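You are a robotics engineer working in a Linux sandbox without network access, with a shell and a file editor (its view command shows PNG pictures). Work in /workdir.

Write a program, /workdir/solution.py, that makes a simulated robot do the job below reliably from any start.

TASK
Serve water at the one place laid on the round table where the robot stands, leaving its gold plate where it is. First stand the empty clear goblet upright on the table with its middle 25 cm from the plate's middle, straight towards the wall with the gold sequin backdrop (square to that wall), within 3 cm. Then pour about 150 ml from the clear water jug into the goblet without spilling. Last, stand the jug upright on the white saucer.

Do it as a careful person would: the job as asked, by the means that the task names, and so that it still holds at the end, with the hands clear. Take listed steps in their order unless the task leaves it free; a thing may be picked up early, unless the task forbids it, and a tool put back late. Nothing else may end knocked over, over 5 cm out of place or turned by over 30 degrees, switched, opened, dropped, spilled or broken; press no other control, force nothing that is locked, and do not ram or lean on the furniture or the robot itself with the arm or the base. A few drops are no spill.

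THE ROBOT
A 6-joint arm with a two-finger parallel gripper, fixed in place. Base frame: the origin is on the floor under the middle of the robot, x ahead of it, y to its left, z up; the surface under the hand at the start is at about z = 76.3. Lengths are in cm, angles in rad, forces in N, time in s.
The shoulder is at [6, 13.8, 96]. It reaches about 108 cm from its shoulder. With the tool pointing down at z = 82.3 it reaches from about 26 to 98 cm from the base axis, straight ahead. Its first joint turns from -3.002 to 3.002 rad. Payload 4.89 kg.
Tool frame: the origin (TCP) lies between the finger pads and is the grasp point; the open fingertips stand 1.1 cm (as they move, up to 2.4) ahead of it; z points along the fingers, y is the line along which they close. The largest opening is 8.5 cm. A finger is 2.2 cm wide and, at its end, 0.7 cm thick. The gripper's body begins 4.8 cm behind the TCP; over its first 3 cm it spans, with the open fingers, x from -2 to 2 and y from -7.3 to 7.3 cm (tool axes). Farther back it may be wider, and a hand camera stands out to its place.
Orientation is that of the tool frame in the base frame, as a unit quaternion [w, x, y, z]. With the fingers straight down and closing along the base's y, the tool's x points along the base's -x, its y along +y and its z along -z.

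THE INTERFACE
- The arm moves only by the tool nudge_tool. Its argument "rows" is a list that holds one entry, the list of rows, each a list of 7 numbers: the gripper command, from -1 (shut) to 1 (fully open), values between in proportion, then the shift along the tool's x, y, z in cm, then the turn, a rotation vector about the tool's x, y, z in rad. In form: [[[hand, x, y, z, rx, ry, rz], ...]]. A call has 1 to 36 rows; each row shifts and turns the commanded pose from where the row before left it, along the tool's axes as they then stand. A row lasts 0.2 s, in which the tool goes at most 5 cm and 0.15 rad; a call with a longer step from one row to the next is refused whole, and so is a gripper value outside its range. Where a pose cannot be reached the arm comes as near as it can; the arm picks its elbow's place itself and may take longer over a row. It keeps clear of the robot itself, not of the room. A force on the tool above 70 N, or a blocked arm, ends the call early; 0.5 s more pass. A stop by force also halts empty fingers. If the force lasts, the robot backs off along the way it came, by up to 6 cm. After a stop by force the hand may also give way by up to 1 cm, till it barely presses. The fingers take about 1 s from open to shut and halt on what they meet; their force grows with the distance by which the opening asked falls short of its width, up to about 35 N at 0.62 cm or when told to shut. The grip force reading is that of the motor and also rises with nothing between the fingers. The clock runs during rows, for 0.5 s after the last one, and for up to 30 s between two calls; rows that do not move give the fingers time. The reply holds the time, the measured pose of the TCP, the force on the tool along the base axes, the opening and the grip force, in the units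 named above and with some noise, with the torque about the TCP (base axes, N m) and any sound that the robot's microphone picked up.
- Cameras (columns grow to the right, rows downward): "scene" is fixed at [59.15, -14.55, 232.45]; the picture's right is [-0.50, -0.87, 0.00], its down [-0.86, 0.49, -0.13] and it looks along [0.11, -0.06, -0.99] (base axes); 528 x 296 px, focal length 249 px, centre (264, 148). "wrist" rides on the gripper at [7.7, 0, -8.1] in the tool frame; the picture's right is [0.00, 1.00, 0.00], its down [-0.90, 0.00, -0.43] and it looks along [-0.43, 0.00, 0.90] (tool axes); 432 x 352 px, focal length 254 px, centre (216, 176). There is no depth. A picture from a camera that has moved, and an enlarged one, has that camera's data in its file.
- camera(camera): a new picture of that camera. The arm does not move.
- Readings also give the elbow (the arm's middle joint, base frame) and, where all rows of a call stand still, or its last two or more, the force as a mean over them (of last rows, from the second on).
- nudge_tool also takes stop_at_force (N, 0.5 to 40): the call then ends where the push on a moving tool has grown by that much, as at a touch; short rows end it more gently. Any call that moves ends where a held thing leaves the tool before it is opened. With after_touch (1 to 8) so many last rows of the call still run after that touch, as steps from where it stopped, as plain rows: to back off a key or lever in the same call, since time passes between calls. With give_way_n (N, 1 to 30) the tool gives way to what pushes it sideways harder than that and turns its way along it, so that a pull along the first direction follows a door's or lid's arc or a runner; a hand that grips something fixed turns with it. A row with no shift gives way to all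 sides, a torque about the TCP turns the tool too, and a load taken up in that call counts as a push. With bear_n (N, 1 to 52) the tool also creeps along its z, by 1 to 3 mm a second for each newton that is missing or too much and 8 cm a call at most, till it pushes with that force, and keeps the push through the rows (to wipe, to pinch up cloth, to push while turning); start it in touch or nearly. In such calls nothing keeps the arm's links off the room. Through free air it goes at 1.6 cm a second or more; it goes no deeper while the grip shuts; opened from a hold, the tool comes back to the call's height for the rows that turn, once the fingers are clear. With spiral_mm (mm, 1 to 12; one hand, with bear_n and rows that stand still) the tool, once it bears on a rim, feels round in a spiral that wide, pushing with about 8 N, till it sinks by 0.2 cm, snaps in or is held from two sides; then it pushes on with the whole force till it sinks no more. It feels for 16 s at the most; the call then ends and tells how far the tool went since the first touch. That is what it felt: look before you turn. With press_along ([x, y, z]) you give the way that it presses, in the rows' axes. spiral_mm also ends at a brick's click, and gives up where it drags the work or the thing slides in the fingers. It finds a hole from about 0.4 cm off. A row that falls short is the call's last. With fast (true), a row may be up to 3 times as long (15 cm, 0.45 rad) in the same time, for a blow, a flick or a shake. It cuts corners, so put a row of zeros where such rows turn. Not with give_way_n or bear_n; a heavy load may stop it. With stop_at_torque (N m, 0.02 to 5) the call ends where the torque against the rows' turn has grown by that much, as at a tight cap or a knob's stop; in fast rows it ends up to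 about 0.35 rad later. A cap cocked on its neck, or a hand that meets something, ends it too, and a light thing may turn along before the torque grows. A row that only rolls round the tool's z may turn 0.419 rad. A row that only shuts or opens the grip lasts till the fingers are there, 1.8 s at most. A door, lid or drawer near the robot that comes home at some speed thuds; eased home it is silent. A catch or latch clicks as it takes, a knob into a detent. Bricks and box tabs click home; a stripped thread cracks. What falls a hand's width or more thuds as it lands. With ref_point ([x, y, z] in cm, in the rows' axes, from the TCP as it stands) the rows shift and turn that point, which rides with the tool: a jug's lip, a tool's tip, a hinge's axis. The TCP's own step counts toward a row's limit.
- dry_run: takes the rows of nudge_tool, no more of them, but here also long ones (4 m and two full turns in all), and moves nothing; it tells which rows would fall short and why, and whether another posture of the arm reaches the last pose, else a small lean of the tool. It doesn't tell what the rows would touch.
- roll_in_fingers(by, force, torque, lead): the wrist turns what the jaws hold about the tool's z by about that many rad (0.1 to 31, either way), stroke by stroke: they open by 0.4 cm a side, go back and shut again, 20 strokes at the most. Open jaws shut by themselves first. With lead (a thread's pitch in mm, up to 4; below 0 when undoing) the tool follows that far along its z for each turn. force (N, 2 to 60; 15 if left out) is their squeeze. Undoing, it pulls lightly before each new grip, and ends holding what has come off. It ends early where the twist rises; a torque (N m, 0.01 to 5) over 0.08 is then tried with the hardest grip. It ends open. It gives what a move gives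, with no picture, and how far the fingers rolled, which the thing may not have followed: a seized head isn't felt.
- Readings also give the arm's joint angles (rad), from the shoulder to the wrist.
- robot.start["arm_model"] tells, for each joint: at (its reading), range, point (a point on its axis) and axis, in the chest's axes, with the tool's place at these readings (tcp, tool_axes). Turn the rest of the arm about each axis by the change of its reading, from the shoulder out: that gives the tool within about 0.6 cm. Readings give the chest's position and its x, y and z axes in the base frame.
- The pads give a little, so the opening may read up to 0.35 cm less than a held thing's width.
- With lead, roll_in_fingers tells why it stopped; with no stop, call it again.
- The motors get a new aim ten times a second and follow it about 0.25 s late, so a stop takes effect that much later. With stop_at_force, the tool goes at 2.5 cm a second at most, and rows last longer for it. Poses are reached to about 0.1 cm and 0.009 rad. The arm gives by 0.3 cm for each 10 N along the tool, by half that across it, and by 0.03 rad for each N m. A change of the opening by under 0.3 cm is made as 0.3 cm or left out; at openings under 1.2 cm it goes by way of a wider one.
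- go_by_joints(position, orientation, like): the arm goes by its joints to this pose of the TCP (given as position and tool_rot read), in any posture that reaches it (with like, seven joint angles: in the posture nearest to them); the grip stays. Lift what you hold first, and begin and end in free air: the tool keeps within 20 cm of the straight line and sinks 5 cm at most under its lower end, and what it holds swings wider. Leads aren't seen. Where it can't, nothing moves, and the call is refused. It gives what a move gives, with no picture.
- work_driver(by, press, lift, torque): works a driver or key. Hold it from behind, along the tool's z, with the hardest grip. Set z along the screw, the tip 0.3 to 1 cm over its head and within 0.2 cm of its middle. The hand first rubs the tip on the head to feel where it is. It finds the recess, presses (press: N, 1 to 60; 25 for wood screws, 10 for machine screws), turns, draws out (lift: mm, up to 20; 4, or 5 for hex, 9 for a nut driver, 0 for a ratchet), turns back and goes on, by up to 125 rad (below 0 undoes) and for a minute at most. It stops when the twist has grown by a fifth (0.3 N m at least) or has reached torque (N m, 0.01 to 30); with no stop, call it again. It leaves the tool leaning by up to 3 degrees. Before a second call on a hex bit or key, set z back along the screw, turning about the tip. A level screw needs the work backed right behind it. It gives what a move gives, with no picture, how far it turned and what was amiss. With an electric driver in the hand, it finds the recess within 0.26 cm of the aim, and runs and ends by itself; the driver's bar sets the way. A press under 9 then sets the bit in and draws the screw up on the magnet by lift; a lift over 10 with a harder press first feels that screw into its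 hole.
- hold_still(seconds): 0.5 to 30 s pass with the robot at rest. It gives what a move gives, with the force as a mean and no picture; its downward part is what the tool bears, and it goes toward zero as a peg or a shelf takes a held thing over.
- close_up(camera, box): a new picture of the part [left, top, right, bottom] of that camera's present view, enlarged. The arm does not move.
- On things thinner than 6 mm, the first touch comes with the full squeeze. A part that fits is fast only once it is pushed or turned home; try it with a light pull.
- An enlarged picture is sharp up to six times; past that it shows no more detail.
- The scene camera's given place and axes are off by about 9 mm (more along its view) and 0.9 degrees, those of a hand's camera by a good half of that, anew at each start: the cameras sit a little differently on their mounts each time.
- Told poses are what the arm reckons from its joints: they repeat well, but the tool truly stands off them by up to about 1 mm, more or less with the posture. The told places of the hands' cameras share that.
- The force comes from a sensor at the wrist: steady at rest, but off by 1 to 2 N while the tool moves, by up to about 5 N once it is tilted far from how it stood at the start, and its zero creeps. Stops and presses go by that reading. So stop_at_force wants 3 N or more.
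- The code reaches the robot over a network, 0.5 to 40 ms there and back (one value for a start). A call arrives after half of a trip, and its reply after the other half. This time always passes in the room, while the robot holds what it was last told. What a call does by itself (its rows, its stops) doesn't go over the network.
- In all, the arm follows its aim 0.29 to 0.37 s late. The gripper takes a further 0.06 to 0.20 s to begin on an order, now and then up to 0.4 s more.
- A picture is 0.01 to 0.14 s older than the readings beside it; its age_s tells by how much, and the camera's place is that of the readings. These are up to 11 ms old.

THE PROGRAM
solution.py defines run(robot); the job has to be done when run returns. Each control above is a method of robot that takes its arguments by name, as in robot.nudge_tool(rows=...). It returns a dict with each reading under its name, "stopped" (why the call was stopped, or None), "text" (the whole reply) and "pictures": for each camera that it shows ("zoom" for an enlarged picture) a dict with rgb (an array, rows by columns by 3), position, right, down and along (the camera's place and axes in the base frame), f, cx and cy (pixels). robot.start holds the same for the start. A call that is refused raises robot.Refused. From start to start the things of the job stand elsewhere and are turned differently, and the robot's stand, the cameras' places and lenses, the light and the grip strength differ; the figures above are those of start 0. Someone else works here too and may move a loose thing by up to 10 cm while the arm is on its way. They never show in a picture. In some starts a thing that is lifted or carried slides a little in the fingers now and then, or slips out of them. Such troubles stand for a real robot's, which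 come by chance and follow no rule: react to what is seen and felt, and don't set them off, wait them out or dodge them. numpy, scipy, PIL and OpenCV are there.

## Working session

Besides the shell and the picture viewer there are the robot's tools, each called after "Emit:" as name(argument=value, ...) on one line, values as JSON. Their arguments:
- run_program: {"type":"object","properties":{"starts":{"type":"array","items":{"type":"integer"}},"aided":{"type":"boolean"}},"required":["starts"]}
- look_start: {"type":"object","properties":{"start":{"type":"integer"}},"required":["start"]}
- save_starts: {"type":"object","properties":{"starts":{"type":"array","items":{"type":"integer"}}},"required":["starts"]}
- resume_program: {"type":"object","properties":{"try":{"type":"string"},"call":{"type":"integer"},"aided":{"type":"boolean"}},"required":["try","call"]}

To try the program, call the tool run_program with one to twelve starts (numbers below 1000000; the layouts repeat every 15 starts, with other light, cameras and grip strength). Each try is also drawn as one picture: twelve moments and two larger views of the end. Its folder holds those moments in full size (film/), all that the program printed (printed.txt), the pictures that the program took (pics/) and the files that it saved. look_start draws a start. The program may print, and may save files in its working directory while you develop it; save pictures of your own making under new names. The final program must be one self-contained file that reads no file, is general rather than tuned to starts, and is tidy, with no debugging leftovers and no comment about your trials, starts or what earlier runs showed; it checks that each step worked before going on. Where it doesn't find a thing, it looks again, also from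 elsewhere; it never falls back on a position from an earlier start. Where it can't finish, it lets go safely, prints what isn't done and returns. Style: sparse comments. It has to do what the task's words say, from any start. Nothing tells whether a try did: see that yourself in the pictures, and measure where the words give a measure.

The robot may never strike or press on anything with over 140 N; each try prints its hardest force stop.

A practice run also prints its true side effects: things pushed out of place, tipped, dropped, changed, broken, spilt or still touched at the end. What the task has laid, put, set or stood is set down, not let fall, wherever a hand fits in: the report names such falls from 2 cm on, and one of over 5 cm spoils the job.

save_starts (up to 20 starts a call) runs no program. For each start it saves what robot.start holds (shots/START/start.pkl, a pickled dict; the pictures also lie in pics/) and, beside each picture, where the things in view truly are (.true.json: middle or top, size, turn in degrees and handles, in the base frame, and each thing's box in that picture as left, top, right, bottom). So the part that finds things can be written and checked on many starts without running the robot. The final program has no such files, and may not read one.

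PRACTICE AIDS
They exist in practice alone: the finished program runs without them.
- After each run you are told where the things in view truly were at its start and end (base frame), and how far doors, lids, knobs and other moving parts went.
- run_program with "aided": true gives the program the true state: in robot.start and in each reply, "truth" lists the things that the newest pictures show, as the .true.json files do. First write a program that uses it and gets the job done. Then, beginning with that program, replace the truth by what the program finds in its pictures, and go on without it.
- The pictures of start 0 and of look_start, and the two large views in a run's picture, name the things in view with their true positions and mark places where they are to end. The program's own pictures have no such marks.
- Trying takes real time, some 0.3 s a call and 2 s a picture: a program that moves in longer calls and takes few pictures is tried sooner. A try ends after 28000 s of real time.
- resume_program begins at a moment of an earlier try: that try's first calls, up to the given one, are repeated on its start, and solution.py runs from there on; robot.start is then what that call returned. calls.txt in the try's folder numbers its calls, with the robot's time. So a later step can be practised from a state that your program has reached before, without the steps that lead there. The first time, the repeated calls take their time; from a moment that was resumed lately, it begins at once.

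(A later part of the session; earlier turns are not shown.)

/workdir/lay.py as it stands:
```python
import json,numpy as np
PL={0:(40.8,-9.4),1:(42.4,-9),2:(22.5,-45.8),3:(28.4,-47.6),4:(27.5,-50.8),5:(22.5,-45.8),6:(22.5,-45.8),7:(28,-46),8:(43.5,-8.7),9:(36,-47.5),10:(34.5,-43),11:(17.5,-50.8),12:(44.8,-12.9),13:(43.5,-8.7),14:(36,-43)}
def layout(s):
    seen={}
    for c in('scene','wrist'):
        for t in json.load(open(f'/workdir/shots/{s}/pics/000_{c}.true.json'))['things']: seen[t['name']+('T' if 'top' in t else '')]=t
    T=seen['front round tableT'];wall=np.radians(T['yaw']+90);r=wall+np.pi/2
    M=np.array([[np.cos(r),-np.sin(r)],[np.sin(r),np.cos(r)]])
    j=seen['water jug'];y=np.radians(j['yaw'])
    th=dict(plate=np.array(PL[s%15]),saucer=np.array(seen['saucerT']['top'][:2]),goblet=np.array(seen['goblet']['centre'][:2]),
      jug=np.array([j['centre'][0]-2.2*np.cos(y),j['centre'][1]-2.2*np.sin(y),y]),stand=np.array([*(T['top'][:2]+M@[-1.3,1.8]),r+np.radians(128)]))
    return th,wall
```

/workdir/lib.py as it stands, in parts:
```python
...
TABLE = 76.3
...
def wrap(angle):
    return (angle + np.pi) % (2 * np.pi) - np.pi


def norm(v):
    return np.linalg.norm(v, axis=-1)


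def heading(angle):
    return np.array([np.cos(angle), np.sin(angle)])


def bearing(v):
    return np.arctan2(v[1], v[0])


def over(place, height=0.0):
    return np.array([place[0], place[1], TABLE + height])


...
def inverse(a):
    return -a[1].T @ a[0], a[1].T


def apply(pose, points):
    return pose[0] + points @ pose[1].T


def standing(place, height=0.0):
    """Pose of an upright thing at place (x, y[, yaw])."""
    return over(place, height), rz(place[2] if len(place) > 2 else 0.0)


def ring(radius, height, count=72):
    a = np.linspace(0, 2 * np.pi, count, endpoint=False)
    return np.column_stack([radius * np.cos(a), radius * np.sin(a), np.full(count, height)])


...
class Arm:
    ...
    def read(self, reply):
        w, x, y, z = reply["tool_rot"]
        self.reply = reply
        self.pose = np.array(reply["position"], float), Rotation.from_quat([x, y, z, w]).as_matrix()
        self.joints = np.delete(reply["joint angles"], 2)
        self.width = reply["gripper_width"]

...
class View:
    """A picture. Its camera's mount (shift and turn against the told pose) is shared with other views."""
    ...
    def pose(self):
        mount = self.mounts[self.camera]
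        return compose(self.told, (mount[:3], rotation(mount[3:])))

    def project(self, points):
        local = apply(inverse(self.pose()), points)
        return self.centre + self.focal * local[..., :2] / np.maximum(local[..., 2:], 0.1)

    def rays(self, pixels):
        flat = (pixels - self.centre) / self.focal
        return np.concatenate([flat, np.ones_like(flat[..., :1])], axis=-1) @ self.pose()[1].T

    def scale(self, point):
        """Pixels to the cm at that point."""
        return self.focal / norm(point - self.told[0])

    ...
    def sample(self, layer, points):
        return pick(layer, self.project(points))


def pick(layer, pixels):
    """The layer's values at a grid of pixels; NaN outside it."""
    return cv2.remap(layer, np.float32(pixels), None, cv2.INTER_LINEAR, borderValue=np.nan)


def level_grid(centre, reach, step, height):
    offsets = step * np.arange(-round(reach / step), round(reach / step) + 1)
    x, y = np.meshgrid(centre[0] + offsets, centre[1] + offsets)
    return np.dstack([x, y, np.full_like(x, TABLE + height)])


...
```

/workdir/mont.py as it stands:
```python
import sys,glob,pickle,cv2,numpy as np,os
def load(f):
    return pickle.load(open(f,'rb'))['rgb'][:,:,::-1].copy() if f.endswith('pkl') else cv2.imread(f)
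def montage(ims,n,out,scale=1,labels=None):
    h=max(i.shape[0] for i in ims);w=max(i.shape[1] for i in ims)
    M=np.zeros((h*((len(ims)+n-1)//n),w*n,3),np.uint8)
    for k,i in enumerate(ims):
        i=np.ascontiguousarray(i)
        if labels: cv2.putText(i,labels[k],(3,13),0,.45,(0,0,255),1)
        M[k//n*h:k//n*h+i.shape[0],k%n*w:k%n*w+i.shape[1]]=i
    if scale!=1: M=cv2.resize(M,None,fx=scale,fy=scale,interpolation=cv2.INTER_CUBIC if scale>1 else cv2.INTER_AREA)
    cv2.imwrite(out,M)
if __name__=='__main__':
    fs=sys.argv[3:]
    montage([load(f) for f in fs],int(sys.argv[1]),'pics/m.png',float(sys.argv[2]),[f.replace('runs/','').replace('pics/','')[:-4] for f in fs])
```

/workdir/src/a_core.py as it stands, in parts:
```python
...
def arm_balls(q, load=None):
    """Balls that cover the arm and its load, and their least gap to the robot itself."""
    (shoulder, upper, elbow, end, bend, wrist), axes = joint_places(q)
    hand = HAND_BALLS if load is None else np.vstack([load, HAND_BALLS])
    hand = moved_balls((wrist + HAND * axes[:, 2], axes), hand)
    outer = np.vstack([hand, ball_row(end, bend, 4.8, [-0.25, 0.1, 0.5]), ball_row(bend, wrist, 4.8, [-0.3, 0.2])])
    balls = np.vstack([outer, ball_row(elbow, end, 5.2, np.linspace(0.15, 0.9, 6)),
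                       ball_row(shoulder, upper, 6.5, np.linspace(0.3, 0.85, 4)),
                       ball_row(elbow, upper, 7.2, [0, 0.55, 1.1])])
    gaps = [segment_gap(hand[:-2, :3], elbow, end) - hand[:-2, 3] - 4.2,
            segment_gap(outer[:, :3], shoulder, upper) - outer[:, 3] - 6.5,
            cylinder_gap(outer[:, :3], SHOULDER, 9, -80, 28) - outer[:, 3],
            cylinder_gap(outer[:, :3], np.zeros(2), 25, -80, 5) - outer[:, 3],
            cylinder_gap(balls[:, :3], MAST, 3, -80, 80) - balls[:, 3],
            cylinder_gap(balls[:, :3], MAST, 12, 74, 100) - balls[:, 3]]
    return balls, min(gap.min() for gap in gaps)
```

```bash
cd /workdir && sed -i 's/cylinder_gap(balls\[:, :3\], MAST, 3, -80, 80)/cylinder_gap(balls[:, :3], MAST, 9.5, -80, 80)/; s/MAST, 12, 74, 100/MAST, 16, 72, 100/' src/a_core.py && sed -i 's/7:(28,-46)/7:(22.5,-50.8)/; s/9:(36,-47.5)/9:(37.4,-46)/; s/13:(43.5,-8.7)/13:(44.8,-12.9)/; s/8:(43.5,-8.7)/8:(44.8,-12.9)/' lay.py && grep -h -o '"name": "charger plate", "centre": \[[^]]*\]' shots/8/pics/*.true.json shots/10/pics/*.true.json; python3 mont.py 5 .9 $(for s in 1 2 7 9 13 17; do ls runs/013_start$s/v*_{plate,saucer,jug,goblet}.pkl | tail -n +2; done)
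```

```text
"name": "charger plate", "centre": [43.5, -8.7, 77.2]
"name": "charger plate", "centre": [43.5, -8.7, 77.2]
"name": "charger plate", "centre": [34.5, -43.0, 77.2]
"name": "charger plate", "centre": [34.5, -43.0, 77.2]
```

View /workdir/pics/m.png

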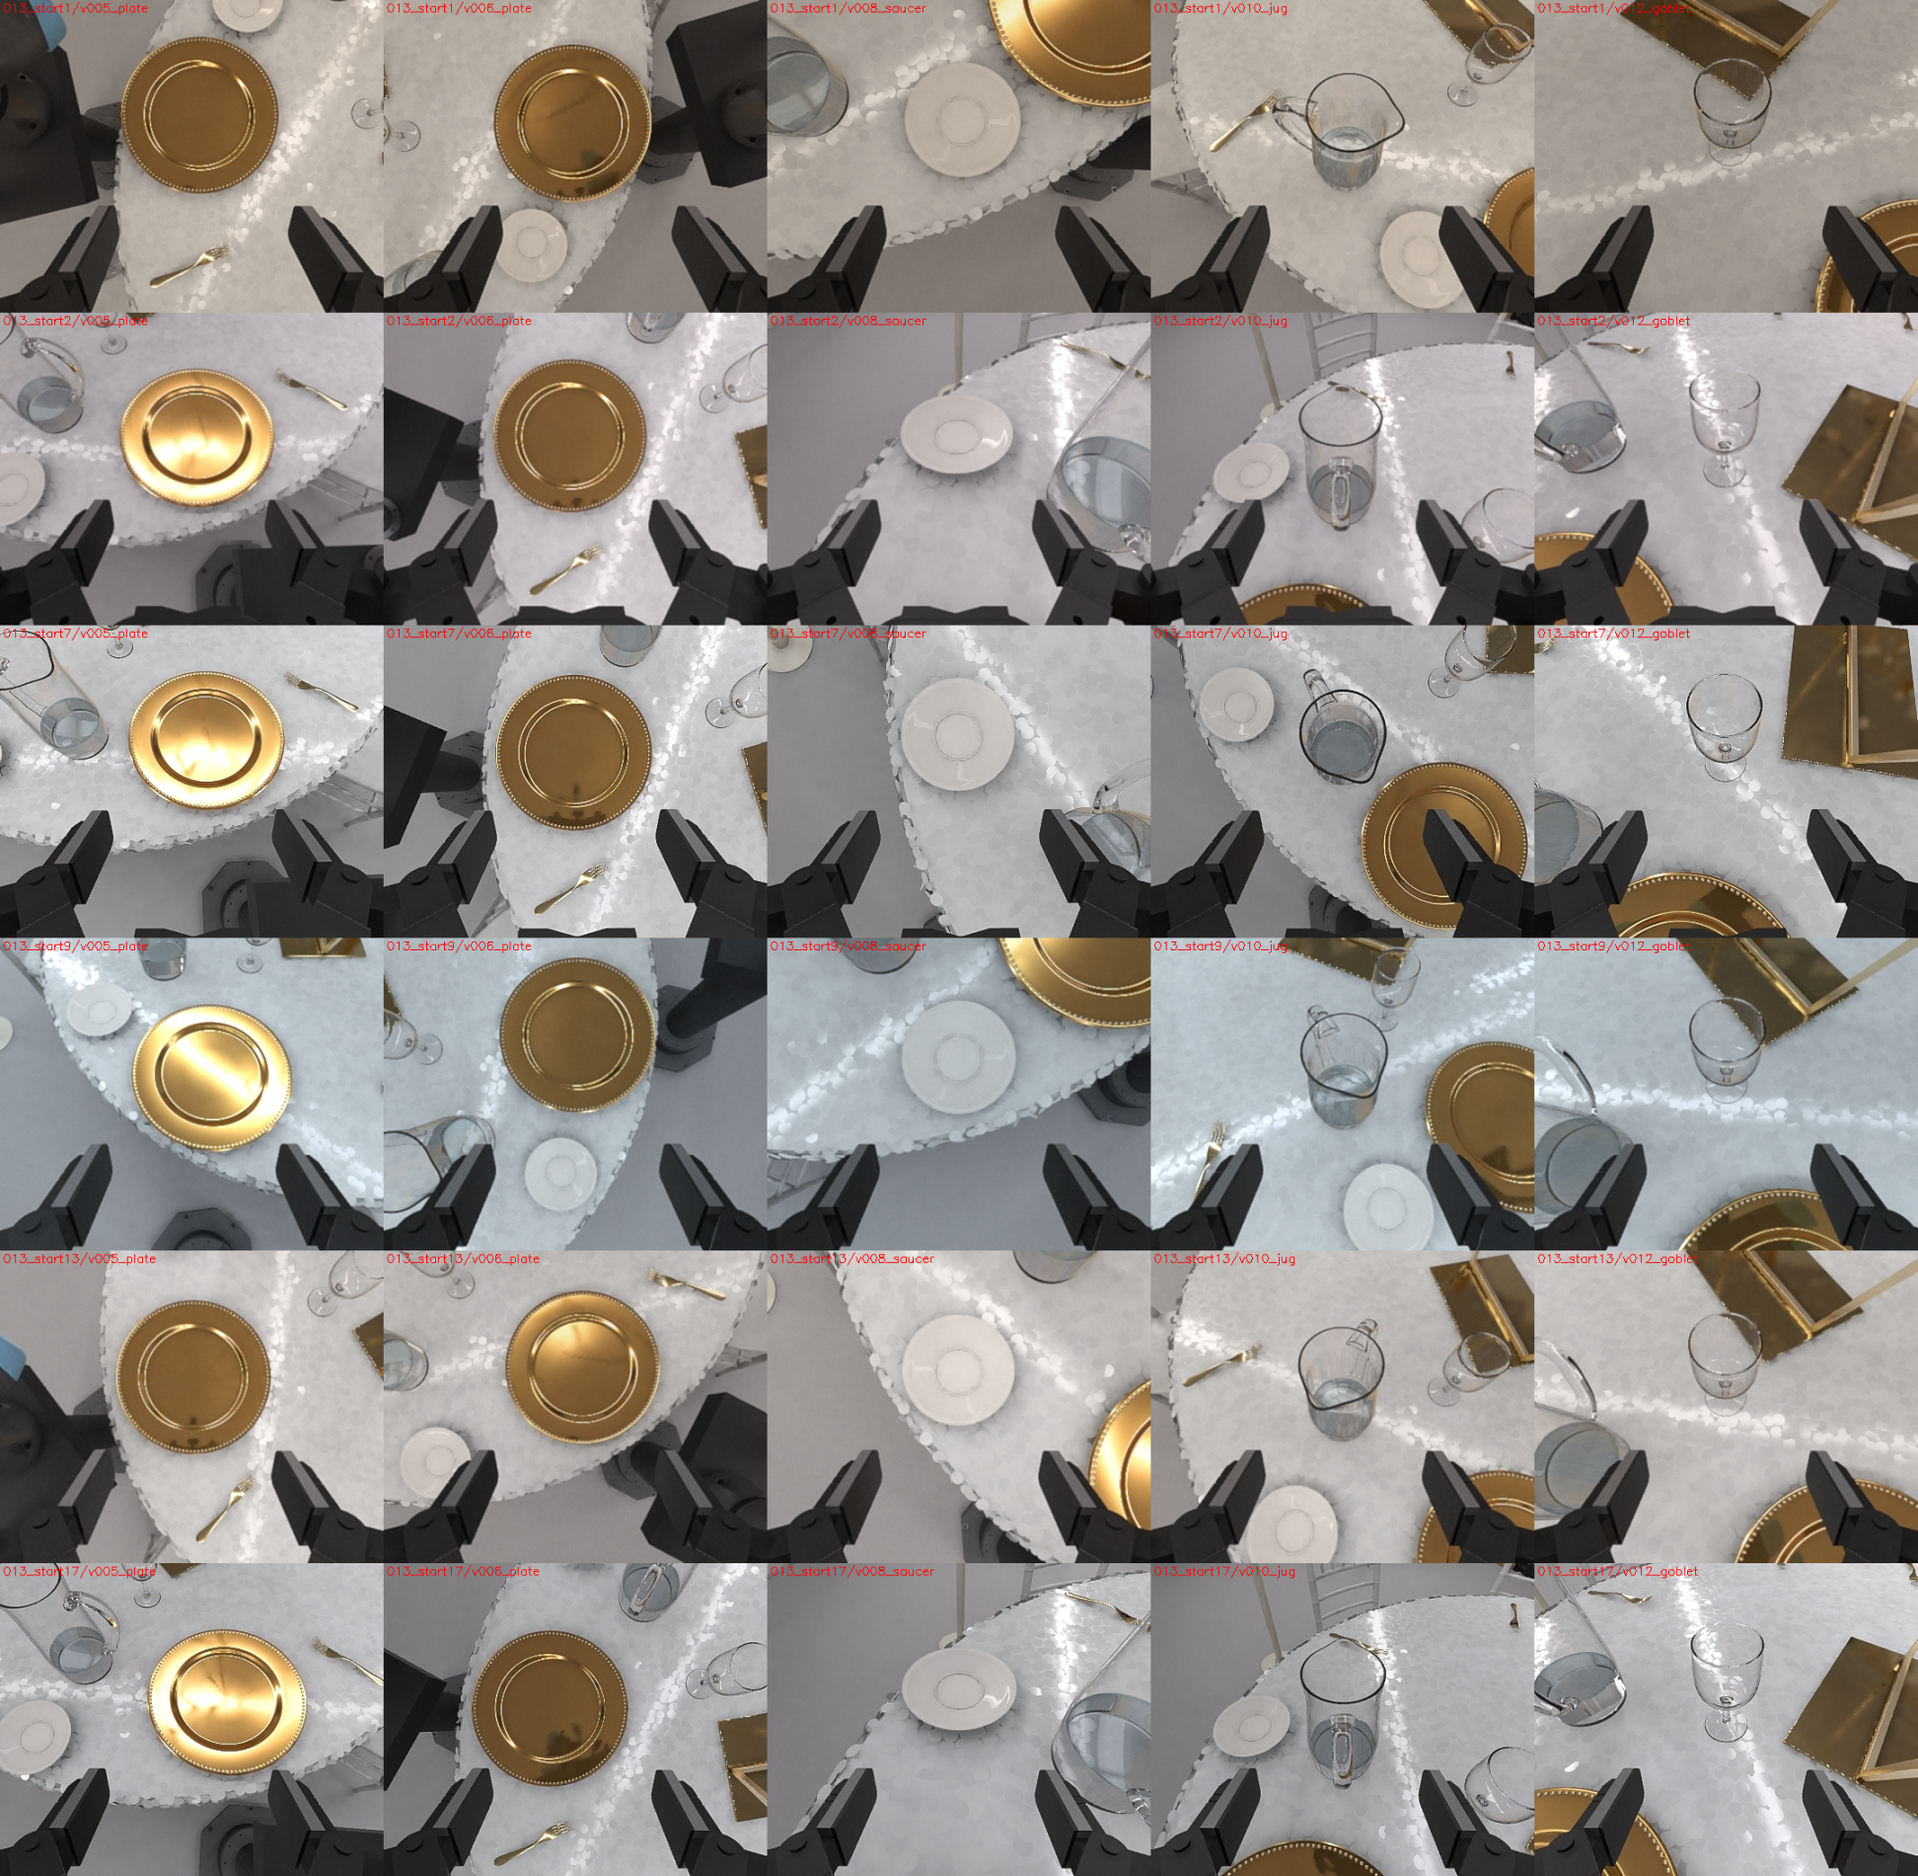

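```bash
cd /workdir && sed -i 's/8:(44.8,-12.9)/8:(43.5,-8.7)/' lay.py && cat > src/f_outline.py <<'E'
def jug_rim():
    rim = ring(5.0, 20.9, 96)
    from_spout = np.arctan2(rim[:, 1], -rim[:, 0])
    rim[:, :2] *= 1 + 0.27 * np.exp(-(from_spout[:, None] / 0.36) ** 2)
    return rim


OUTLINES = {"plate": [(ring(16.55, 1.6), "gold")],
            "saucer": [(ring(7.45, 1.9), "edge"), (ring(3.2, 0.6, 24), "line")],
            "goblet": [(ring(3.6, 14.75, 48), "line"), (ring(3.3, 0.15, 36), "line")],
            "jug": [(jug_rim(), "line")]}


def across(curve):
    """Unit normals of a closed plane curve, pointing outwards."""
    along = np.roll(curve, -1, axis=0) - np.roll(curve, 1, axis=0)
    normals = along[:, ::-1] * [1, -1] / (norm(along)[:, None] + 1e-9)
    return normals * np.sign(np.sum(normals * (curve - curve.mean(axis=0))))


def contours(view, centre, reach, step, height):
    """The clear contours that the view shows on a level plane, as vectors at twice their normal's angle."""
    blur = max(0.4 * step * view.scale(over(centre, height)), 0.3)
    grid = level_grid(centre, reach, step, height)
    tensor = 0
    for layer in (view.light, view.warmth):
        dy, dx = np.nan_to_num(np.gradient(view.sample(cv2.GaussianBlur(layer, (0, 0), blur), grid)))
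        tensor += cv2.GaussianBlur(np.dstack([dx * dx - dy * dy, 2 * dx * dy, dx * dx + dy * dy]), (0, 0), 1.0)
    return tensor[..., :2] / (tensor[..., 2:] + EPS ** 2)

EPS=.008
def votes(view, name, centre, reach, step):
    """How well the thing's outlines match the view, for each place of a grid."""
    total, count = 0, 0
    for curve, _ in OUTLINES[name]:
        circle = ring(np.median(norm(curve[:, :2])), 0, 360)[:, :2]
        cells = np.rint(circle / step).astype(int)
        pad = cells.max()
        field = contours(view, centre, step * (round(reach / step) + pad), step, curve[0, 2])
        angle = 2 * bearing(circle.T)
        for i, part in enumerate((np.cos(angle), np.sin(angle))):
            kernel = np.zeros((2 * pad + 1, 2 * pad + 1))
            np.add.at(kernel, (cells[:, 1] + pad, cells[:, 0] + pad), part * len(curve) / len(circle))
            total += cv2.filter2D(field[..., i], -1, kernel)[pad:-pad, pad:-pad]
        count += len(curve)
    return total / count


E
cat src/[a-f]_*.py > lib.py; cat > data.py <<'E'
from lib import *
from lay import layout
import pickle,time,glob
from mont import montage
np.set_printoptions(precision=2,suppress=True,linewidth=200)
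def views(run,M=None):
    M=M or {'scene':np.zeros(6),'wrist':np.zeros(6)};out={}
    for f in sorted(glob.glob(run+'/v*.pkl')):
        P=pickle.load(open(f,'rb'));v=View(P,'wrist' if P['rgb'].shape[0]>320 else 'scene',M);v.P=P;out[f.split('/')[-1][1:-4]]=v
    return out
S13=(1,2,3,7,9,12,13,16,17)
E
cat > k4.py <<'E'
from data import *
import lib,sys
lib.EPS=float(sys.argv[1])
for s in S13:
    V=views(f'runs/013_start{s}');th,_=layout(s);c=th['plate']+20*heading(bearing(th['plate'])+1)
    o=''
    for name in('plate','saucer','goblet','jug'):
        o+=f' | {name[0]}'
        for k,v in V.items():
            if not(k[4:] in('survey','scene',name,'s'+name)) or k=='004_plate':continue
            step=.4 if name=='plate' else .2
            m=votes(v,name,c,45,step);g=level_grid(c,45,step,0)[...,:2];near=norm(g-th[name][:2])<(2.5 if v.camera=='wrist' else 8)
            o+=' %2d/%2d'%(100*m[near].max(),100*m[~near].max())
    print('%2d'%s,o)
E
time python3 k4.py .008; python3 k4.py .015
```

```text
 1  | p 26/30 38/35 62/34 89/76 93/62 | s 85/55 33/39 75/38 86/31 81/34 | g 70/45 58/40 77/48 75/43 60/31 | j 77/86  0/50 82/52 85/56 86/61
 2  | p 31/34 70/58 92/41 91/70 95/74 | s 77/62 51/54 77/49 83/42 80/36 | g 64/47 59/39 54/51 62/35 54/32 | j 86/78 66/50 84/65 87/47 79/38
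 3  | p 49/40 86/60 92/41 92/73 87/70 | s 70/59 62/44 67/49 81/44 87/47 | g 55/37 60/35 53/47 75/37 58/37 | j 83/55 43/53 84/85 88/86 82/42
 7  | p 31/39 93/93 92/46 92/92 91/84 | s 80/65 41/50 78/45 88/48 78/32 | g 46/44 64/47 69/45 73/37 59/38 | j 83/71 72/52 82/47 85/49 86/73
 9  | p 72/59 74/70 78/54 88/77 93/71 | s 71/50 69/57 72/42 81/44 81/26 | g 46/35 57/44 52/32 63/33 57/38 | j 74/65 78/59 57/73 72/77 86/56
12  | p 29/34 58/41 71/41 92/66 94/74 | s 85/65 15/38 81/47 86/25 81/29 | g 65/44 60/28 63/40 63/28 62/35 | j 81/79  0/49 82/51 86/37 85/42
13  | p 24/32 58/45 85/37 93/74 95/77 | s 78/61 36/43 80/40 85/38 80/31 | g 69/48 56/32 88/48 87/35 60/40 | j 82/77 48/49 83/66 85/52 87/45
16  | p 28/28 44/40 61/39 88/77 93/81 | s 84/59 65/39 79/40 86/35 80/27 | g 58/40 60/41 51/46 66/30 61/31 | j 84/85  0/53 83/55 87/51 87/62
17  | p 27/31 73/60 68/71 87/71 94/72 | s 75/63 68/64 54/37 65/34 81/36 | g 46/58 55/41 47/36 59/36 57/25 | j 87/67 81/57 60/62 72/53 83/49
 1  | p 26/28 37/35 61/32 89/71 92/56 | s 77/53 28/35 68/35 82/30 74/32 | g 66/43 52/38 74/44 73/39 59/29 | j 74/79  0/45 81/50 85/47 85/57
 2  | p 29/33 68/52 90/36 89/64 94/68 | s 68/58 45/52 72/44 79/38 72/34 | g 59/43 49/37 52/46 61/34 51/31 | j 83/70 65/49 84/65 87/40 78/36
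 3  | p 48/38 86/54 91/38 91/70 87/63 | s 62/56 57/40 57/46 75/41 80/44 | g 52/33 53/34 48/42 72/35 56/35 | j 80/51 42/51 82/82 87/84 82/39
 7  | p 31/40 93/91 91/42 91/90 91/81 | s 72/63 37/48 71/41 83/43 73/24 | g 43/40 56/40 67/40 72/30 57/38 | j 83/65 72/48 81/39 85/42 86/64
 9  | p 71/54 74/66 75/46 87/73 92/63 | s 60/46 60/52 63/37 74/39 74/23 | g 41/34 48/42 48/30 59/33 56/36 | j 69/56 73/53 56/67 71/71 86/52
12  | p 29/31 57/38 69/38 91/58 94/68 | s 77/61 14/33 74/42 82/24 74/28 | g 61/39 54/27 60/36 61/27 60/33 | j 78/72  0/45 80/42 85/33 84/39
13  | p 24/28 57/40 84/33 92/66 94/72 | s 70/58 33/39 74/36 81/36 73/30 | g 65/43 50/28 83/42 84/34 58/38 | j 79/69 46/44 82/64 85/45 86/41
16  | p 28/28 43/35 61/35 88/75 93/77 | s 78/56 58/37 73/37 80/32 73/27 | g 55/37 56/37 50/42 65/26 60/29 | j 82/79  0/48 82/55 86/46 87/59
17  | p 26/29 72/56 67/69 86/67 93/64 | s 67/61 63/62 49/32 59/33 74/31 | g 42/55 51/40 43/33 56/35 54/25 | j 86/61 80/53 58/52 71/51 82/45
real	0m13.582s
user	0m13.345s
sys	0m0.677s
```

```bash
cd /workdir && python3 - <<'E'
s=open('src/f_outline.py').read()
i=s.index('def contours')
s=s[:i]+'''def layer_for(view, kind, scale):
    """The picture, reduced to what marks a contour of that kind."""
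    if kind == "line":
        size = 2 * int(max(3, 0.45 * scale)) + 1
        return cv2.morphologyEx(view.light, cv2.MORPH_BLACKHAT, np.ones((size, size)))
    return 0.2 * view.gold if kind == "gold" else view.light + WK * np.minimum(view.warmth, 0.04)


def contours(view, kind, grid, step):
    """The clear contours on a level grid, as complex numbers at twice their normal's angle."""
    scale = view.scale(grid.mean(axis=(0, 1)))
    layer = cv2.GaussianBlur(layer_for(view, kind, scale), (0, 0), max(0.6 * step * scale, 0.3))
    dy, dx = np.gradient(view.sample(layer, grid))
    slope = dx + 1j * dy
    if kind == "line":
        dy, dx = np.gradient(slope)
        field = -np.nan_to_num(dx + 1j * dy)
        return field / (np.abs(field) + EPS/3)
    field = np.nan_to_num(slope) ** 2
    return field / (np.abs(field) + EPS ** 2)

EPS=.008;WK=3
def votes(view, name, centre, reach, step):
    """How well the thing's outlines match the view, for each place of a grid."""
    total, count = 0, 0
    for curve, kind in OUTLINES[name]:
        circle = ring(np.median(norm(curve[:, :2])), 0, 360)[:, :2]
        cells = np.rint(circle / step).astype(int)
        pad = cells.max()
        field = contours(view, kind, level_grid(centre, step * (round(reach / step) + pad), step, curve[0, 2]), step)
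        kernel = np.zeros((2 * pad + 1, 2 * pad + 1), complex)
        np.add.at(kernel, (cells[:, 1] + pad, cells[:, 0] + pad), np.exp(2j * bearing(circle.T)) / len(circle))
        for part in (np.real, np.imag):
            total += len(curve) * cv2.filter2D(np.float32(part(field)), -1, part(kernel))[pad:-pad, pad:-pad]
        count += len(curve)
    return total / count


'''
s=s.replace("ring(3.2, 0.6, 24)","ring(RI, 0.6, 36)").replace("def jug_rim","import os;RI=float(os.environ.get('RI',3.3))\ndef jug_rim")
open('src/f_outline.py','w').write(s)
E
cat src/[a-f]_*.py > lib.py;python3 k4.py .008; cat > k5.py <<'E'
from data import *
for s in (1,7,9):
    V=views(f'runs/013_start{s}');th,_=layout(s)
    v=V['008_saucer'];m=votes(v,'saucer',th['saucer'],3,.1);g=level_grid(th['saucer'],3,.1,0).reshape(-1,3);c=g[m.argmax()]
    for z,rr in((.6,np.arange(2.8,3.9,.1)),(1.9,np.arange(6.9,8.1,.1))):
        P=c+np.array([ring(r,z) for r in rr]);print(rr);print(100*np.median(v.sample(v.light,P),1)-500);print(100*np.median(v.sample(v.warmth,P),1))
E
python3 k5.py
```

```text
 1  | p 26/16 35/24 64/23 97/22 93/21 | s 90/48 37/30 83/29 91/31 86/23 | g 49/31 69/24 48/34 59/22 45/20 | j 74/84  0/29 57/35 64/25 75/28
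 2  | p 36/14 75/23 97/11 96/46 92/19 | s 82/54 52/45 85/30 88/25 81/28 | g 25/27 58/32 59/29 66/22 39/22 | j 50/71 57/38 47/33 48/28 52/33
 3  | p 51/18 87/20 97/19 93/29 90/20 | s 77/53 67/41 78/33 86/29 79/37 | g 53/32 69/35 31/27 27/22 34/20 | j 77/65 38/47 61/36 65/32 74/30
 7  | p 35/22 96/37 97/13 93/77 98/34 | s 79/53 44/50 85/31 89/33 77/21 | g 35/34 70/26 48/41 51/24 62/20 | j 79/70 69/32 47/35 52/28 52/28
 9  | p 78/39 84/22 90/21 97/42 97/19 | s 77/44 72/51 75/32 73/28 80/21 | g 28/29 66/34 52/33 53/25 50/19 | j 59/70 69/61 44/35 25/28 57/27
12  | p 35/16 61/27 71/17 97/18 97/20 | s 89/59 13/29 86/32 88/19 85/24 | g 41/35 68/24 27/40 35/20 47/20 | j 81/80  0/30 48/30 48/20 71/28
13  | p 32/13 58/23 91/20 97/20 97/19 | s 86/51 35/35 86/28 90/24 79/22 | g 37/29 63/31 69/30 74/22 40/22 | j 39/75 46/32 60/36 52/21 22/34
16  | p 24/14 37/29 78/25 92/28 91/30 | s 86/47 64/30 85/32 87/30 83/24 | g 39/31 68/30 58/31 61/24 45/21 | j 75/86  0/33 69/37 63/33 75/26
17  | p 30/15 75/24 73/54 96/31 98/19 | s 78/53 70/58 47/31 48/29 78/29 | g 25/31 65/35 21/30 18/23 48/22 | j 47/53 54/50 29/35 32/29 40/31
[2.8 2.9 3.  3.1 3.2 3.3 3.4 3.5 3.6 3.7 3.8]
[30.04 29.15 27.08 25.9  25.28 24.97 25.23 25.9  26.71 27.45 28.09]
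[1.85 1.85 1.87 1.88 1.91 1.95 1.93 1.86 1.86 1.86 1.87]
[6.9 7.  7.1 7.2 7.3 7.4 7.5 7.6 7.7 7.8 7.9 8. ]
[29.1  29.55 30.02 30.01 29.35 28.92 26.94 21.66 16.16 11.13  9.19  9.31]
[ 1.84  1.82  1.81  1.78  1.69  1.59  1.35  1.01  0.58  0.28  0.01 -0.11]
[2.8 2.9 3.  3.1 3.2 3.3 3.4 3.5 3.6 3.7 3.8]
[37.47 36.84 35.09 33.37 29.7  29.45 33.23 34.32 35.25 35.89 36.15]
[1.97 1.95 1.95 1.97 2.   2.   1.93 1.91 1.9  1.91 1.91]
[6.9 7.  7.1 7.2 7.3 7.4 7.5 7.6 7.7 7.8 7.9 8. ]
[38.15 38.48 38.48 38.42 36.65 32.52 27.71 22.45 19.87 19.39 21.01 21.92]
[1.94 1.93 1.89 1.8  1.61 1.24 0.74 0.42 0.25 0.21 0.17 0.14]
[2.8 2.9 3.  3.1 3.2 3.3 3.4 3.5 3.6 3.7 3.8]
[35.45 34.2  32.32 31.45 30.61 30.59 31.32 31.67 32.63 33.38 34.18]
[1.88 1.91 1.87 1.89 1.9  1.91 1.88 1.88 1.85 1.89 1.88]
[6.9 7.  7.1 7.2 7.3 7.4 7.5 7.6 7.7 7.8 7.9 8. ]
[35.95 36.03 36.02 35.8  35.01 32.52 24.59 18.74 18.03 18.3  18.34 19.5 ]
[ 1.87  1.87  1.85  1.78  1.61  1.29  0.8   0.34  0.05 -0.14 -0.1  -0.11]
```

```bash
cd /workdir && sed -i 's/^import os;RI=.*$//; s/ring(RI, 0.6, 36)/ring(3.27, 0.6, 36)/' src/f_outline.py && cat > src/g_fit.py <<'E'
class Sighting:
    """Where a view shows the outlines of a thing that is within reach (cm) of a pose."""

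    def __init__(self, view, name, pose, reach):
        self.view = view
        parts = []
        for curve, kind in OUTLINES[name]:
            points = apply(pose, curve)
            scale = view.scale(points.mean(axis=0))
            pixels = view.project(points)
            normals = across(pixels)
            width = max(0.8, 0.08 * scale)
            limit = max(reach * scale, 2.0)
            offsets = np.arange(-limit - 3 * width, limit + 3 * width, 0.25)
            spots = pixels[:, None] + offsets[:, None] * normals[:, None]
            along = (normals[:, ::-1] * [1, -1])[:, None]
            layer = layer_for(view, kind, scale)
            profile = np.mean([pick(layer, spots + t * width * along) for t in (-1, 0, 1)], axis=0)
            if kind == "line":
                strength = -(4 * width) ** 2 * gaussian_filter1d(profile, 4 * width, order=2)
            else:
                strength = -4 * width * gaussian_filter1d(profile, 4 * width, order=1)
            strength = np.nan_to_num(strength) * np.clip(1 - 0.5 * (offsets / limit) ** 2, 0, 1)
            best = offsets[strength.argmax(axis=1)]
            clear = (strength.max(axis=1) > 0.005) & (np.abs(best) < limit)
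            doubt = np.full(len(curve), max(0.5, 0.05 * scale))
            parts.append([part[clear] for part in (curve, pixels + best[:, None] * normals, normals, doubt)])
        self.points, self.pixels, self.normals, self.doubt = map(np.concatenate, zip(*parts))
        self.count = sum(len(curve) for curve, _ in OUTLINES[name])

    def misfit(self, pose):
        off = self.view.project(apply(pose, self.points)) - self.pixels
        return np.sum(off * self.normals, axis=1) / self.doubt

    def support(self, pose):
        """The share of the outlines that is seen where that pose puts it."""
        return np.sum(np.abs(self.misfit(pose)) < 1.3) / self.count


def soften(misfit):
    return misfit / np.sqrt(1 + (misfit / 2) ** 2)


def fit_outlines(views, name, pose_of, start, doubt, reaches=(0.7, 0.5, 0.5)):
    """Adjusts the values from which pose_of makes a thing's pose, until its outlines fit the views."""
    def misfit(x):
        return np.concatenate([soften(s.misfit(pose_of(x))) for s in sightings] + [(x - start) / doubt])

    values = start = np.array(start, float)
    for reach in reaches:
        sightings = [Sighting(view, name, pose_of(values), reach) for view in views]
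        values = least_squares(misfit, values, x_scale=doubt).x
    return values, sightings


def spout_yaw(view, place):
    """The yaw at which the jug's spout best matches the view."""
    rim = OUTLINES["jug"][0][0]
    spout = rim[norm(rim[:, :2]) > 5.4]
    yaws = np.arange(-np.pi, np.pi, 0.04)
    spots = np.array([apply(standing([*place, yaw]), spout) for yaw in yaws])
    scale = view.scale(spots[0, 0])
    layer = cv2.GaussianBlur(np.minimum(layer_for(view, "line", scale), 0.3), (0, 0), 0.15 * scale)
    plain = np.array([apply(standing([*place, yaw]), spout * np.append(5 / norm(spout[:, :2])[:, None] * [1, 1], np.ones((len(spout), 1)), 1)) for yaw in yaws])
    return yaws[np.nan_to_num(view.sample(layer, spots) - view.sample(layer, plain)).sum(axis=1).argmax()]


def sight(view, name, near, reach):
    step = 0.4 if name == "plate" else 0.2
    match = votes(view, name, near, reach, step)
    place = level_grid(near, reach, step, 0).reshape(-1, 3)[match.argmax(), :2]
    yaw = spout_yaw(view, place) if name == "jug" else 0
    values, (sighting,) = fit_outlines([view], name, lambda x: standing(x[:3], x[3]), [*place, yaw, 0], [1, 1, 0.2, 0.5])
    sighting.match=match.max();sighting.sup=sighting.support(standing(values[:3], values[3]));sighting.values=values;sighting.name=name
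    return sighting


MOUNT_DOUBT = {"wrist": np.array([0.4] * 3 + [0.006] * 3), "scene": np.array([0.6, 0.6, 1.0] + [0.011] * 3)}
def adjust(mounts, groups):
    def misfit(x):
        mounts["wrist"], mounts["scene"] = x[:6], x[6:12]
        out = [x[:12] / doubt[:12], (x[12:]-start[12:])/10]
        for place, (_, sightings) in zip(x[12:].reshape(-1, 3), groups):
            out += [0.4*soften(s.misfit(standing(place))) for s in sightings]
        return np.concatenate(out)
    doubt=np.concatenate([MOUNT_DOUBT['wrist'],MOUNT_DOUBT['scene']]+[[1,1,.1]]*len(groups))
    start=np.concatenate([mounts['wrist'],mounts['scene']]+[g[0] for g in groups])
    x=least_squares(misfit,start,x_scale=doubt).x;misfit(x)
    return x[12:].reshape(-1,3)
E
python3 - <<'E'
s=open('/workdir/src/g_fit.py').read()
s=s.replace("0.4*soften(s.misfit(standing(place)))","0.4*s.misfit(standing(place))[s.good]").replace("sighting.name=name","sighting.name=name;sighting.good=np.abs(sighting.misfit(standing(values[:3], values[3])))<2.5")
open('/workdir/src/g_fit.py','w').write(s)
E
cat src/[a-g]_*.py > lib.py; cat > k6.py <<'E'
from data import *
import sys
ALL=[]
for s in S13:
    M={'scene':np.zeros(6),'wrist':np.zeros(6)};V=views(f'runs/013_start{s}',M);th,_=layout(s);G=[];t=time.time()
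    for name in('plate','saucer','goblet','jug'):
        S=[sight(v,name,th[name][:2],2.5 if v.camera=='wrist' else 8) for k,v in V.items() if k[4:] in('survey','scene',name,'s'+name)]
        print('   ',name,' '.join('%2d/%2d'%(100*x.match,100*x.sup) for x in S),np.degrees([wrap(x.values[2]-th['jug'][2]) for x in S]).round() if name=='jug' else '')
        S=[x for x in S if x.sup>.5];G.append((S[-1].values[:3],S))
    P=adjust(M,G);ALL+=[(p,g[1]) for p,g in zip(P,G)]
    print(s,*[(p[:len(th[n])]-th[n]) for p,n in zip(P,('plate','saucer','goblet','jug'))],M['wrist']*([1]*3+[57]*3),M['scene']*([1]*3+[57]*3),round(time.time()-t,1))
for name in OUTLINES:
  for c,_ in OUTLINES[name]:
    R=[]
    for p,S in ALL:
        for x in S:
            if x.name!=name:continue
            m=x.points[:,2]==c[0,2];r=x.view.rays(x.pixels[m]);o=x.view.pose()[0];X=o+r*((TABLE+c[0,2]-o[2])/r[:,2:]);X=apply(inverse(standing(p)),X)
            R+=list(zip(np.abs(np.arctan2(X[:,1],-X[:,0])),norm(X[:,:2]),norm(x.points[m,:2])))
    R=np.array(R);print(name,np.percentile(R[:,1],[25,50,75]))
    if name=='jug':
        for a in list(np.arange(0,1.2,.065))+[1.5,2,2.5,3]:k=abs(R[:,0]-a)<.035;print(round(a,2),np.median(R[k,1:],0))
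E
python3 k6.py
```

```text
    plate 26/25 35/37 64/63 97/87 97/97 95/87 
    saucer 90/94 39/44 81/96 89/63 86/62 
    goblet 46/61 71/84 50/66 57/65 49/54 
    jug 66/100  0/ 0 52/80 55/72 76/87 [ -1. 142. 165. 171.  -1.]
1 [-0.81  1.  ] [0.97 0.33] [-0.21  1.19] [-1.15  0.66  1.26] [ 0.31 -0.08  3.57  0.35 -0.83 -6.28] [-57.45  -6.9   -5.56  -1.89  21.05   5.24] 0.8
    plate 35/37 76/77 97/98 97/97 96/93 96/100 
    saucer 83/88 52/55 85/93 87/65 79/85 
    goblet 21/51 62/78 61/78 69/70 44/65 
    jug 54/100 56/69 43/87 39/88 45/67 [ -2.  25.   3.  -4. -98.]
2 [-0.3   0.23] [-0.89 -0.23] [-1.07  0.5 ] [-1.42  0.84 -0.61] [ 0.14  0.87 -0.31 -0.13  0.4  -0.11] [ 3.98 -3.17  2.4  -0.73 -1.02  0.44] 0.8
    plate 51/52 86/87 97/98 97/88 93/94 94/95 
    saucer 78/84 67/74 78/89 85/63 79/65 
    goblet 51/59 67/89 31/53 27/45 38/77 
    jug 71/98 37/42 67/91 70/92 72/93 [-2. -2.  4.  2. -1.]
3 [ 0.01 -0.07] [-0.01 -0.11] [-0.01 -0.11] [ 0.23 -0.08 -0.04] [ 0.04 -0.38  0.81  0.04  0.15  0.11] [-0.53 -0.03 -1.55 -0.35  0.8  -0.63] 1.2
    plate 35/33 97/100 97/100 97/95 93/83 98/100 
    saucer 82/94 44/43 87/97 91/66 85/62 
    goblet 34/52 69/84 47/66 50/63 68/60 
    jug 78/97 70/92 46/63 48/58 46/98 [  -2.   -1. -166. -166.   -0.]
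7 [-0.23 -0.69] [-0.79  0.23] [-0.24 -0.02] [-1.77 -0.36 -1.12] [ 0.12  1.1   1.39 -0.04  0.13  3.55] [-9.12  7.93 -4.47  3.45  4.25 -3.51] 0.7
    plate 78/77 85/83 87/93 86/75 98/97 97/98 
    saucer 77/88 73/78 78/91 73/75 81/60 
    goblet 23/46 68/76 46/78 47/70 54/64 
    jug 64/96 66/100 45/69 24/17 67/100 [ -1.   1. 100. -30.  -1.]
9 [0.02 0.11] [-0.28  0.16] [-0.44  0.36] [-0.01  0.5   0.46] [ 0.41 -0.13  0.64  0.32 -0.44 -0.25] [ 0.53 -2.01  0.    0.13 -0.61  0.32] 0.7
    plate 35/34 61/62 72/73 97/97 98/100 98/98 
    saucer 91/88 14/17 86/96 88/63 86/65 
    goblet 39/64 70/84 26/48 36/57 52/47 
    jug 78/100  0/ 0 50/92 52/100 69/93 [   1. -147.   -4.   -1.    1.]
12 [ 0.11 -0.  ] [0.23 0.01] [0.11 0.02] [ 0.07  0.12 -0.  ] [ 0.45 -0.11 -0.06 -0.36 -0.17 -0.06] [ 0.22 -0.43 -0.64  0.02  0.55  0.06] 2.7
    plate 31/31 58/55 91/91 91/79 97/98 97/100 
    saucer 86/94 36/43 84/97 90/64 82/62 
    goblet 30/59 65/82 67/84 74/76 47/67 
    jug 33/98 46/54 56/92 50/91 23/68 [   1. -106.   -5.   -1.  -52.]
13 [-0.45  0.02] [-0.5  -0.63] [-0.79 -0.12] [-0.61 -1.1  -0.55] [ 1.98  0.63 -1.48  0.35 -2.23 -1.22] [-3.81 -2.42  4.41 -0.49  2.17  0.22] 1.3
    plate 24/22 37/37 78/80 78/79 94/94 90/98 
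    saucer 87/79 63/63 83/95 88/64 80/60 
    goblet 37/48 72/89 59/70 65/51 46/45 
    jug 74/100  0/ 5 73/97 70/89 76/82 [-1. 78. -1. -1. -2.]
16 [-0.06 -0.11] [-0.1   0.05] [0.1  0.05] [-0.19 -0.09 -0.01] [-1.05 -0.64  0.65 -0.43  0.21  0.32] [ 0.08 -0.85  0.19  0.36  0.49 -0.27] 1.4
    plate 30/27 76/75 69/97 61/76 96/94 98/100 
    saucer 80/90 72/75 50/87 50/68 80/87 
    goblet 21/42 61/82 24/80 21/17 46/61 
    jug 53/95 59/98 29/37 32/36 35/90 [  -2.   -2.   11. -158.   -0.]
17 [-0.03  0.21] [-0.19  0.13] [-0.13  0.23] [ 0.11  0.16 -6.39] [ 0.01 -0.26 -0.27  0.05  0.12 -0.54] [ 0.24 -1.08 -0.4   0.99 -0.01  0.44] 1.4
plate [16.29 16.57 16.67]
saucer [7.33 7.44 7.52]
saucer [3.09 3.21 3.37]
goblet [3.42 3.63 3.82]
goblet [3.07 3.25 3.48]
jug [4.7  4.92 5.17]
0.0 [5.99 5.27]
0.06 [5.9  5.16]
0.13 [5.81 5.27]
0.2 [5.77 5.41]
0.26 [5.65 5.41]
0.32 [5.46 5.27]
0.39 [5.3  5.27]
0.46 [5.18 5.16]
0.52 [5.13 5.16]
0.58 [5.06 5.09]
0.65 [5.13 5.05]
0.72 [5.   5.02]
0.78 [4.99 5.01]
0.84 [5.   5.01]
0.91 [4.97 5.  ]
0.98 [4.94 5.  ]
1.04 [4.95 5.  ]
1.1 [4.92 5.  ]
1.17 [4.92 5.  ]
1.5 [4.89 5.  ]
2 [4.84 5.  ]
2.5 [4.82 5.  ]
3 [4.7 5. ]
```

```bash
cd /workdir && sed -i 's/^ALL=\[\]/import lib\nALL=[]/; s/^    for name in(.plate.,.saucer.,.goblet.,.jug.):/    if len(sys.argv)>1:lib.spout_yaw=lambda v,p:th["jug"][2]\n&/' k6.py && python3 k6.py 1 | grep -v -E '^    (plate|saucer|goblet)'; cat > k7.py <<'E'
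from data import *
ims=[]
for s in (1,7,13):
    V=views(f'runs/013_start{s}');th,_=layout(s)
    for k,n,z in(('010_jug','jug',20.9),('009_sjug','jug',20.9),('008_saucer','saucer',.6),('012_goblet','goblet',14.75),('012_goblet','goblet',.15)):
        v=V[k];x=sight(v,n,th[n][:2],6);g=level_grid(x.values,8,.04,z)
        im=cv2.remap(v.P['rgb'][...,::-1].copy(),np.float32(v.project(g)),None,cv2.INTER_CUBIC)
        p=x.values[:3].copy();p[2]=th['jug'][2]
        for c,_ in OUTLINES[n]:
            if c[0,2]==z:
                for u in (apply(standing(p),c)[:,:2]-g[0,0,:2])/.04:cv2.circle(im,(int(u[0]),int(u[1])),1,(0,0,255),-1)
        ims.append(im)
montage(ims,5,'pics/m.png')
E
python3 k7.py
```

```text
    jug 66/100  0/ 0 52/76 55/60 76/87 [-1.  0.  7.  1. -1.]
1 [-0.29  0.16] [-0.1   0.56] [-0.01  0.68] [-0.88 -0.67 -0.14] [ 0.15  0.46  0.48  0.58 -0.85 -0.08] [-19.51   3.64 -10.3    2.05   6.97  -0.09] 6.3
    jug 54/100 56/77 43/100 39/79 45/88 [ -2.  -5.  -1. -10.   0.]
2 [-0.01  0.03] [-0.06 -0.02] [-0.02  0.03] [ 0.22 -0.01 -0.14] [ 0.03  0.47 -0.8   0.09  0.28 -0.09] [-0.43 -0.5  -0.3   0.08  0.33 -0.56] 0.9
    jug 71/98 37/42 67/92 70/93 72/91 [-2.  6.  5.  2. -1.]
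3 [ 0.01 -0.07] [-0.01 -0.11] [-0.01 -0.11] [ 0.24 -0.08 -0.04] [ 0.05 -0.39  0.81  0.04  0.14  0.11] [-0.5  -0.   -1.56 -0.33  0.79 -0.62] 1.3
    jug 78/97 70/95 46/56 48/54 46/98 [-1. -1.  8. 17. -0.]
7 [-0.06  0.11] [-0.01 -0.2 ] [ 0.14 -0.07] [-0.38 -0.09 -0.  ] [ 0.16  0.57 -0.26 -0.67 -0.19  0.43] [-7.87  1.79 -3.26  0.79  4.   -0.38] 1.8
    jug 64/96 66/98 45/76 24/13 67/100 [ -1.   1.   6. -17.  -1.]
9 [-0.12  0.03] [-0.16 -0.04] [-0.09 -0.  ] [-0.11  0.08  0.01] [-0.21 -0.26  0.07  0.23  0.22  0.06] [-0.09  0.16 -0.69  0.86 -0.52 -0.32] 1.7
    jug 78/100  0/ 0 50/96 52/100 69/100 [ 1.  0. -2. -1.  0.]
12 [ 0.11 -0.  ] [0.23 0.01] [0.11 0.02] [0.07 0.12 0.01] [ 0.45 -0.11 -0.06 -0.36 -0.17 -0.06] [ 0.23 -0.43 -0.64  0.02  0.55  0.06] 2.7
    jug 33/98 46/55 56/92 50/91 23/98 [  1. -10.  -4.  -1.   0.]
13 [ 0.08 -0.09] [0.2  0.02] [ 0.17 -0.03] [ 0.09  0.12 -0.01] [-0.16 -0.11 -0.49  0.33  0.04 -0.23] [-0.02 -0.51 -0.23  0.23  0.21 -0.26] 1.1
    jug 74/100  0/ 8 73/98 70/89 76/82 [-1. 14. -1. -1. -2.]
16 [-0.06 -0.11] [-0.1   0.05] [0.1  0.05] [-0.19 -0.09 -0.01] [-1.06 -0.64  0.65 -0.43  0.21  0.32] [ 0.07 -0.86  0.19  0.36  0.49 -0.27] 1.3
    jug 53/96 59/97 29/38 32/37 35/91 [ -2.  -2.  10. -15.  -0.]
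17 [-0.03  0.21] [-0.19  0.13] [-0.13  0.23] [ 0.11  0.16 -0.1 ] [ 0.01 -0.26 -0.27  0.05  0.12 -0.54] [ 0.24 -1.08 -0.4   0.99 -0.01  0.44] 0.9
plate [16.56 16.61 16.68]
saucer [7.43 7.47 7.52]
saucer [3.13 3.22 3.36]
goblet [3.57 3.64 3.7 ]
goblet [3.17 3.25 3.35]
jug [4.87 4.92 5.04]
0.0 [6.2  6.35]
0.06 [6.14 6.31]
0.13 [6.02 6.18]
0.2 [5.84 6.  ]
0.26 [5.64 5.8 ]
0.32 [5.45 5.59]
0.39 [5.28 5.41]
0.46 [5.15 5.27]
0.52 [5.04 5.16]
0.58 [4.99 5.09]
0.65 [4.95 5.05]
0.72 [4.93 5.02]
0.78 [4.92 5.01]
0.84 [4.91 5.01]
0.91 [4.91 5.  ]
0.98 [4.9 5. ]
1.04 [4.91 5.  ]
1.1 [4.9 5. ]
1.17 [4.91 5.  ]
1.5 [4.9 5. ]
2 [4.9 5. ]
2.5 [4.89 5.  ]
3 [4.9 5. ]
```

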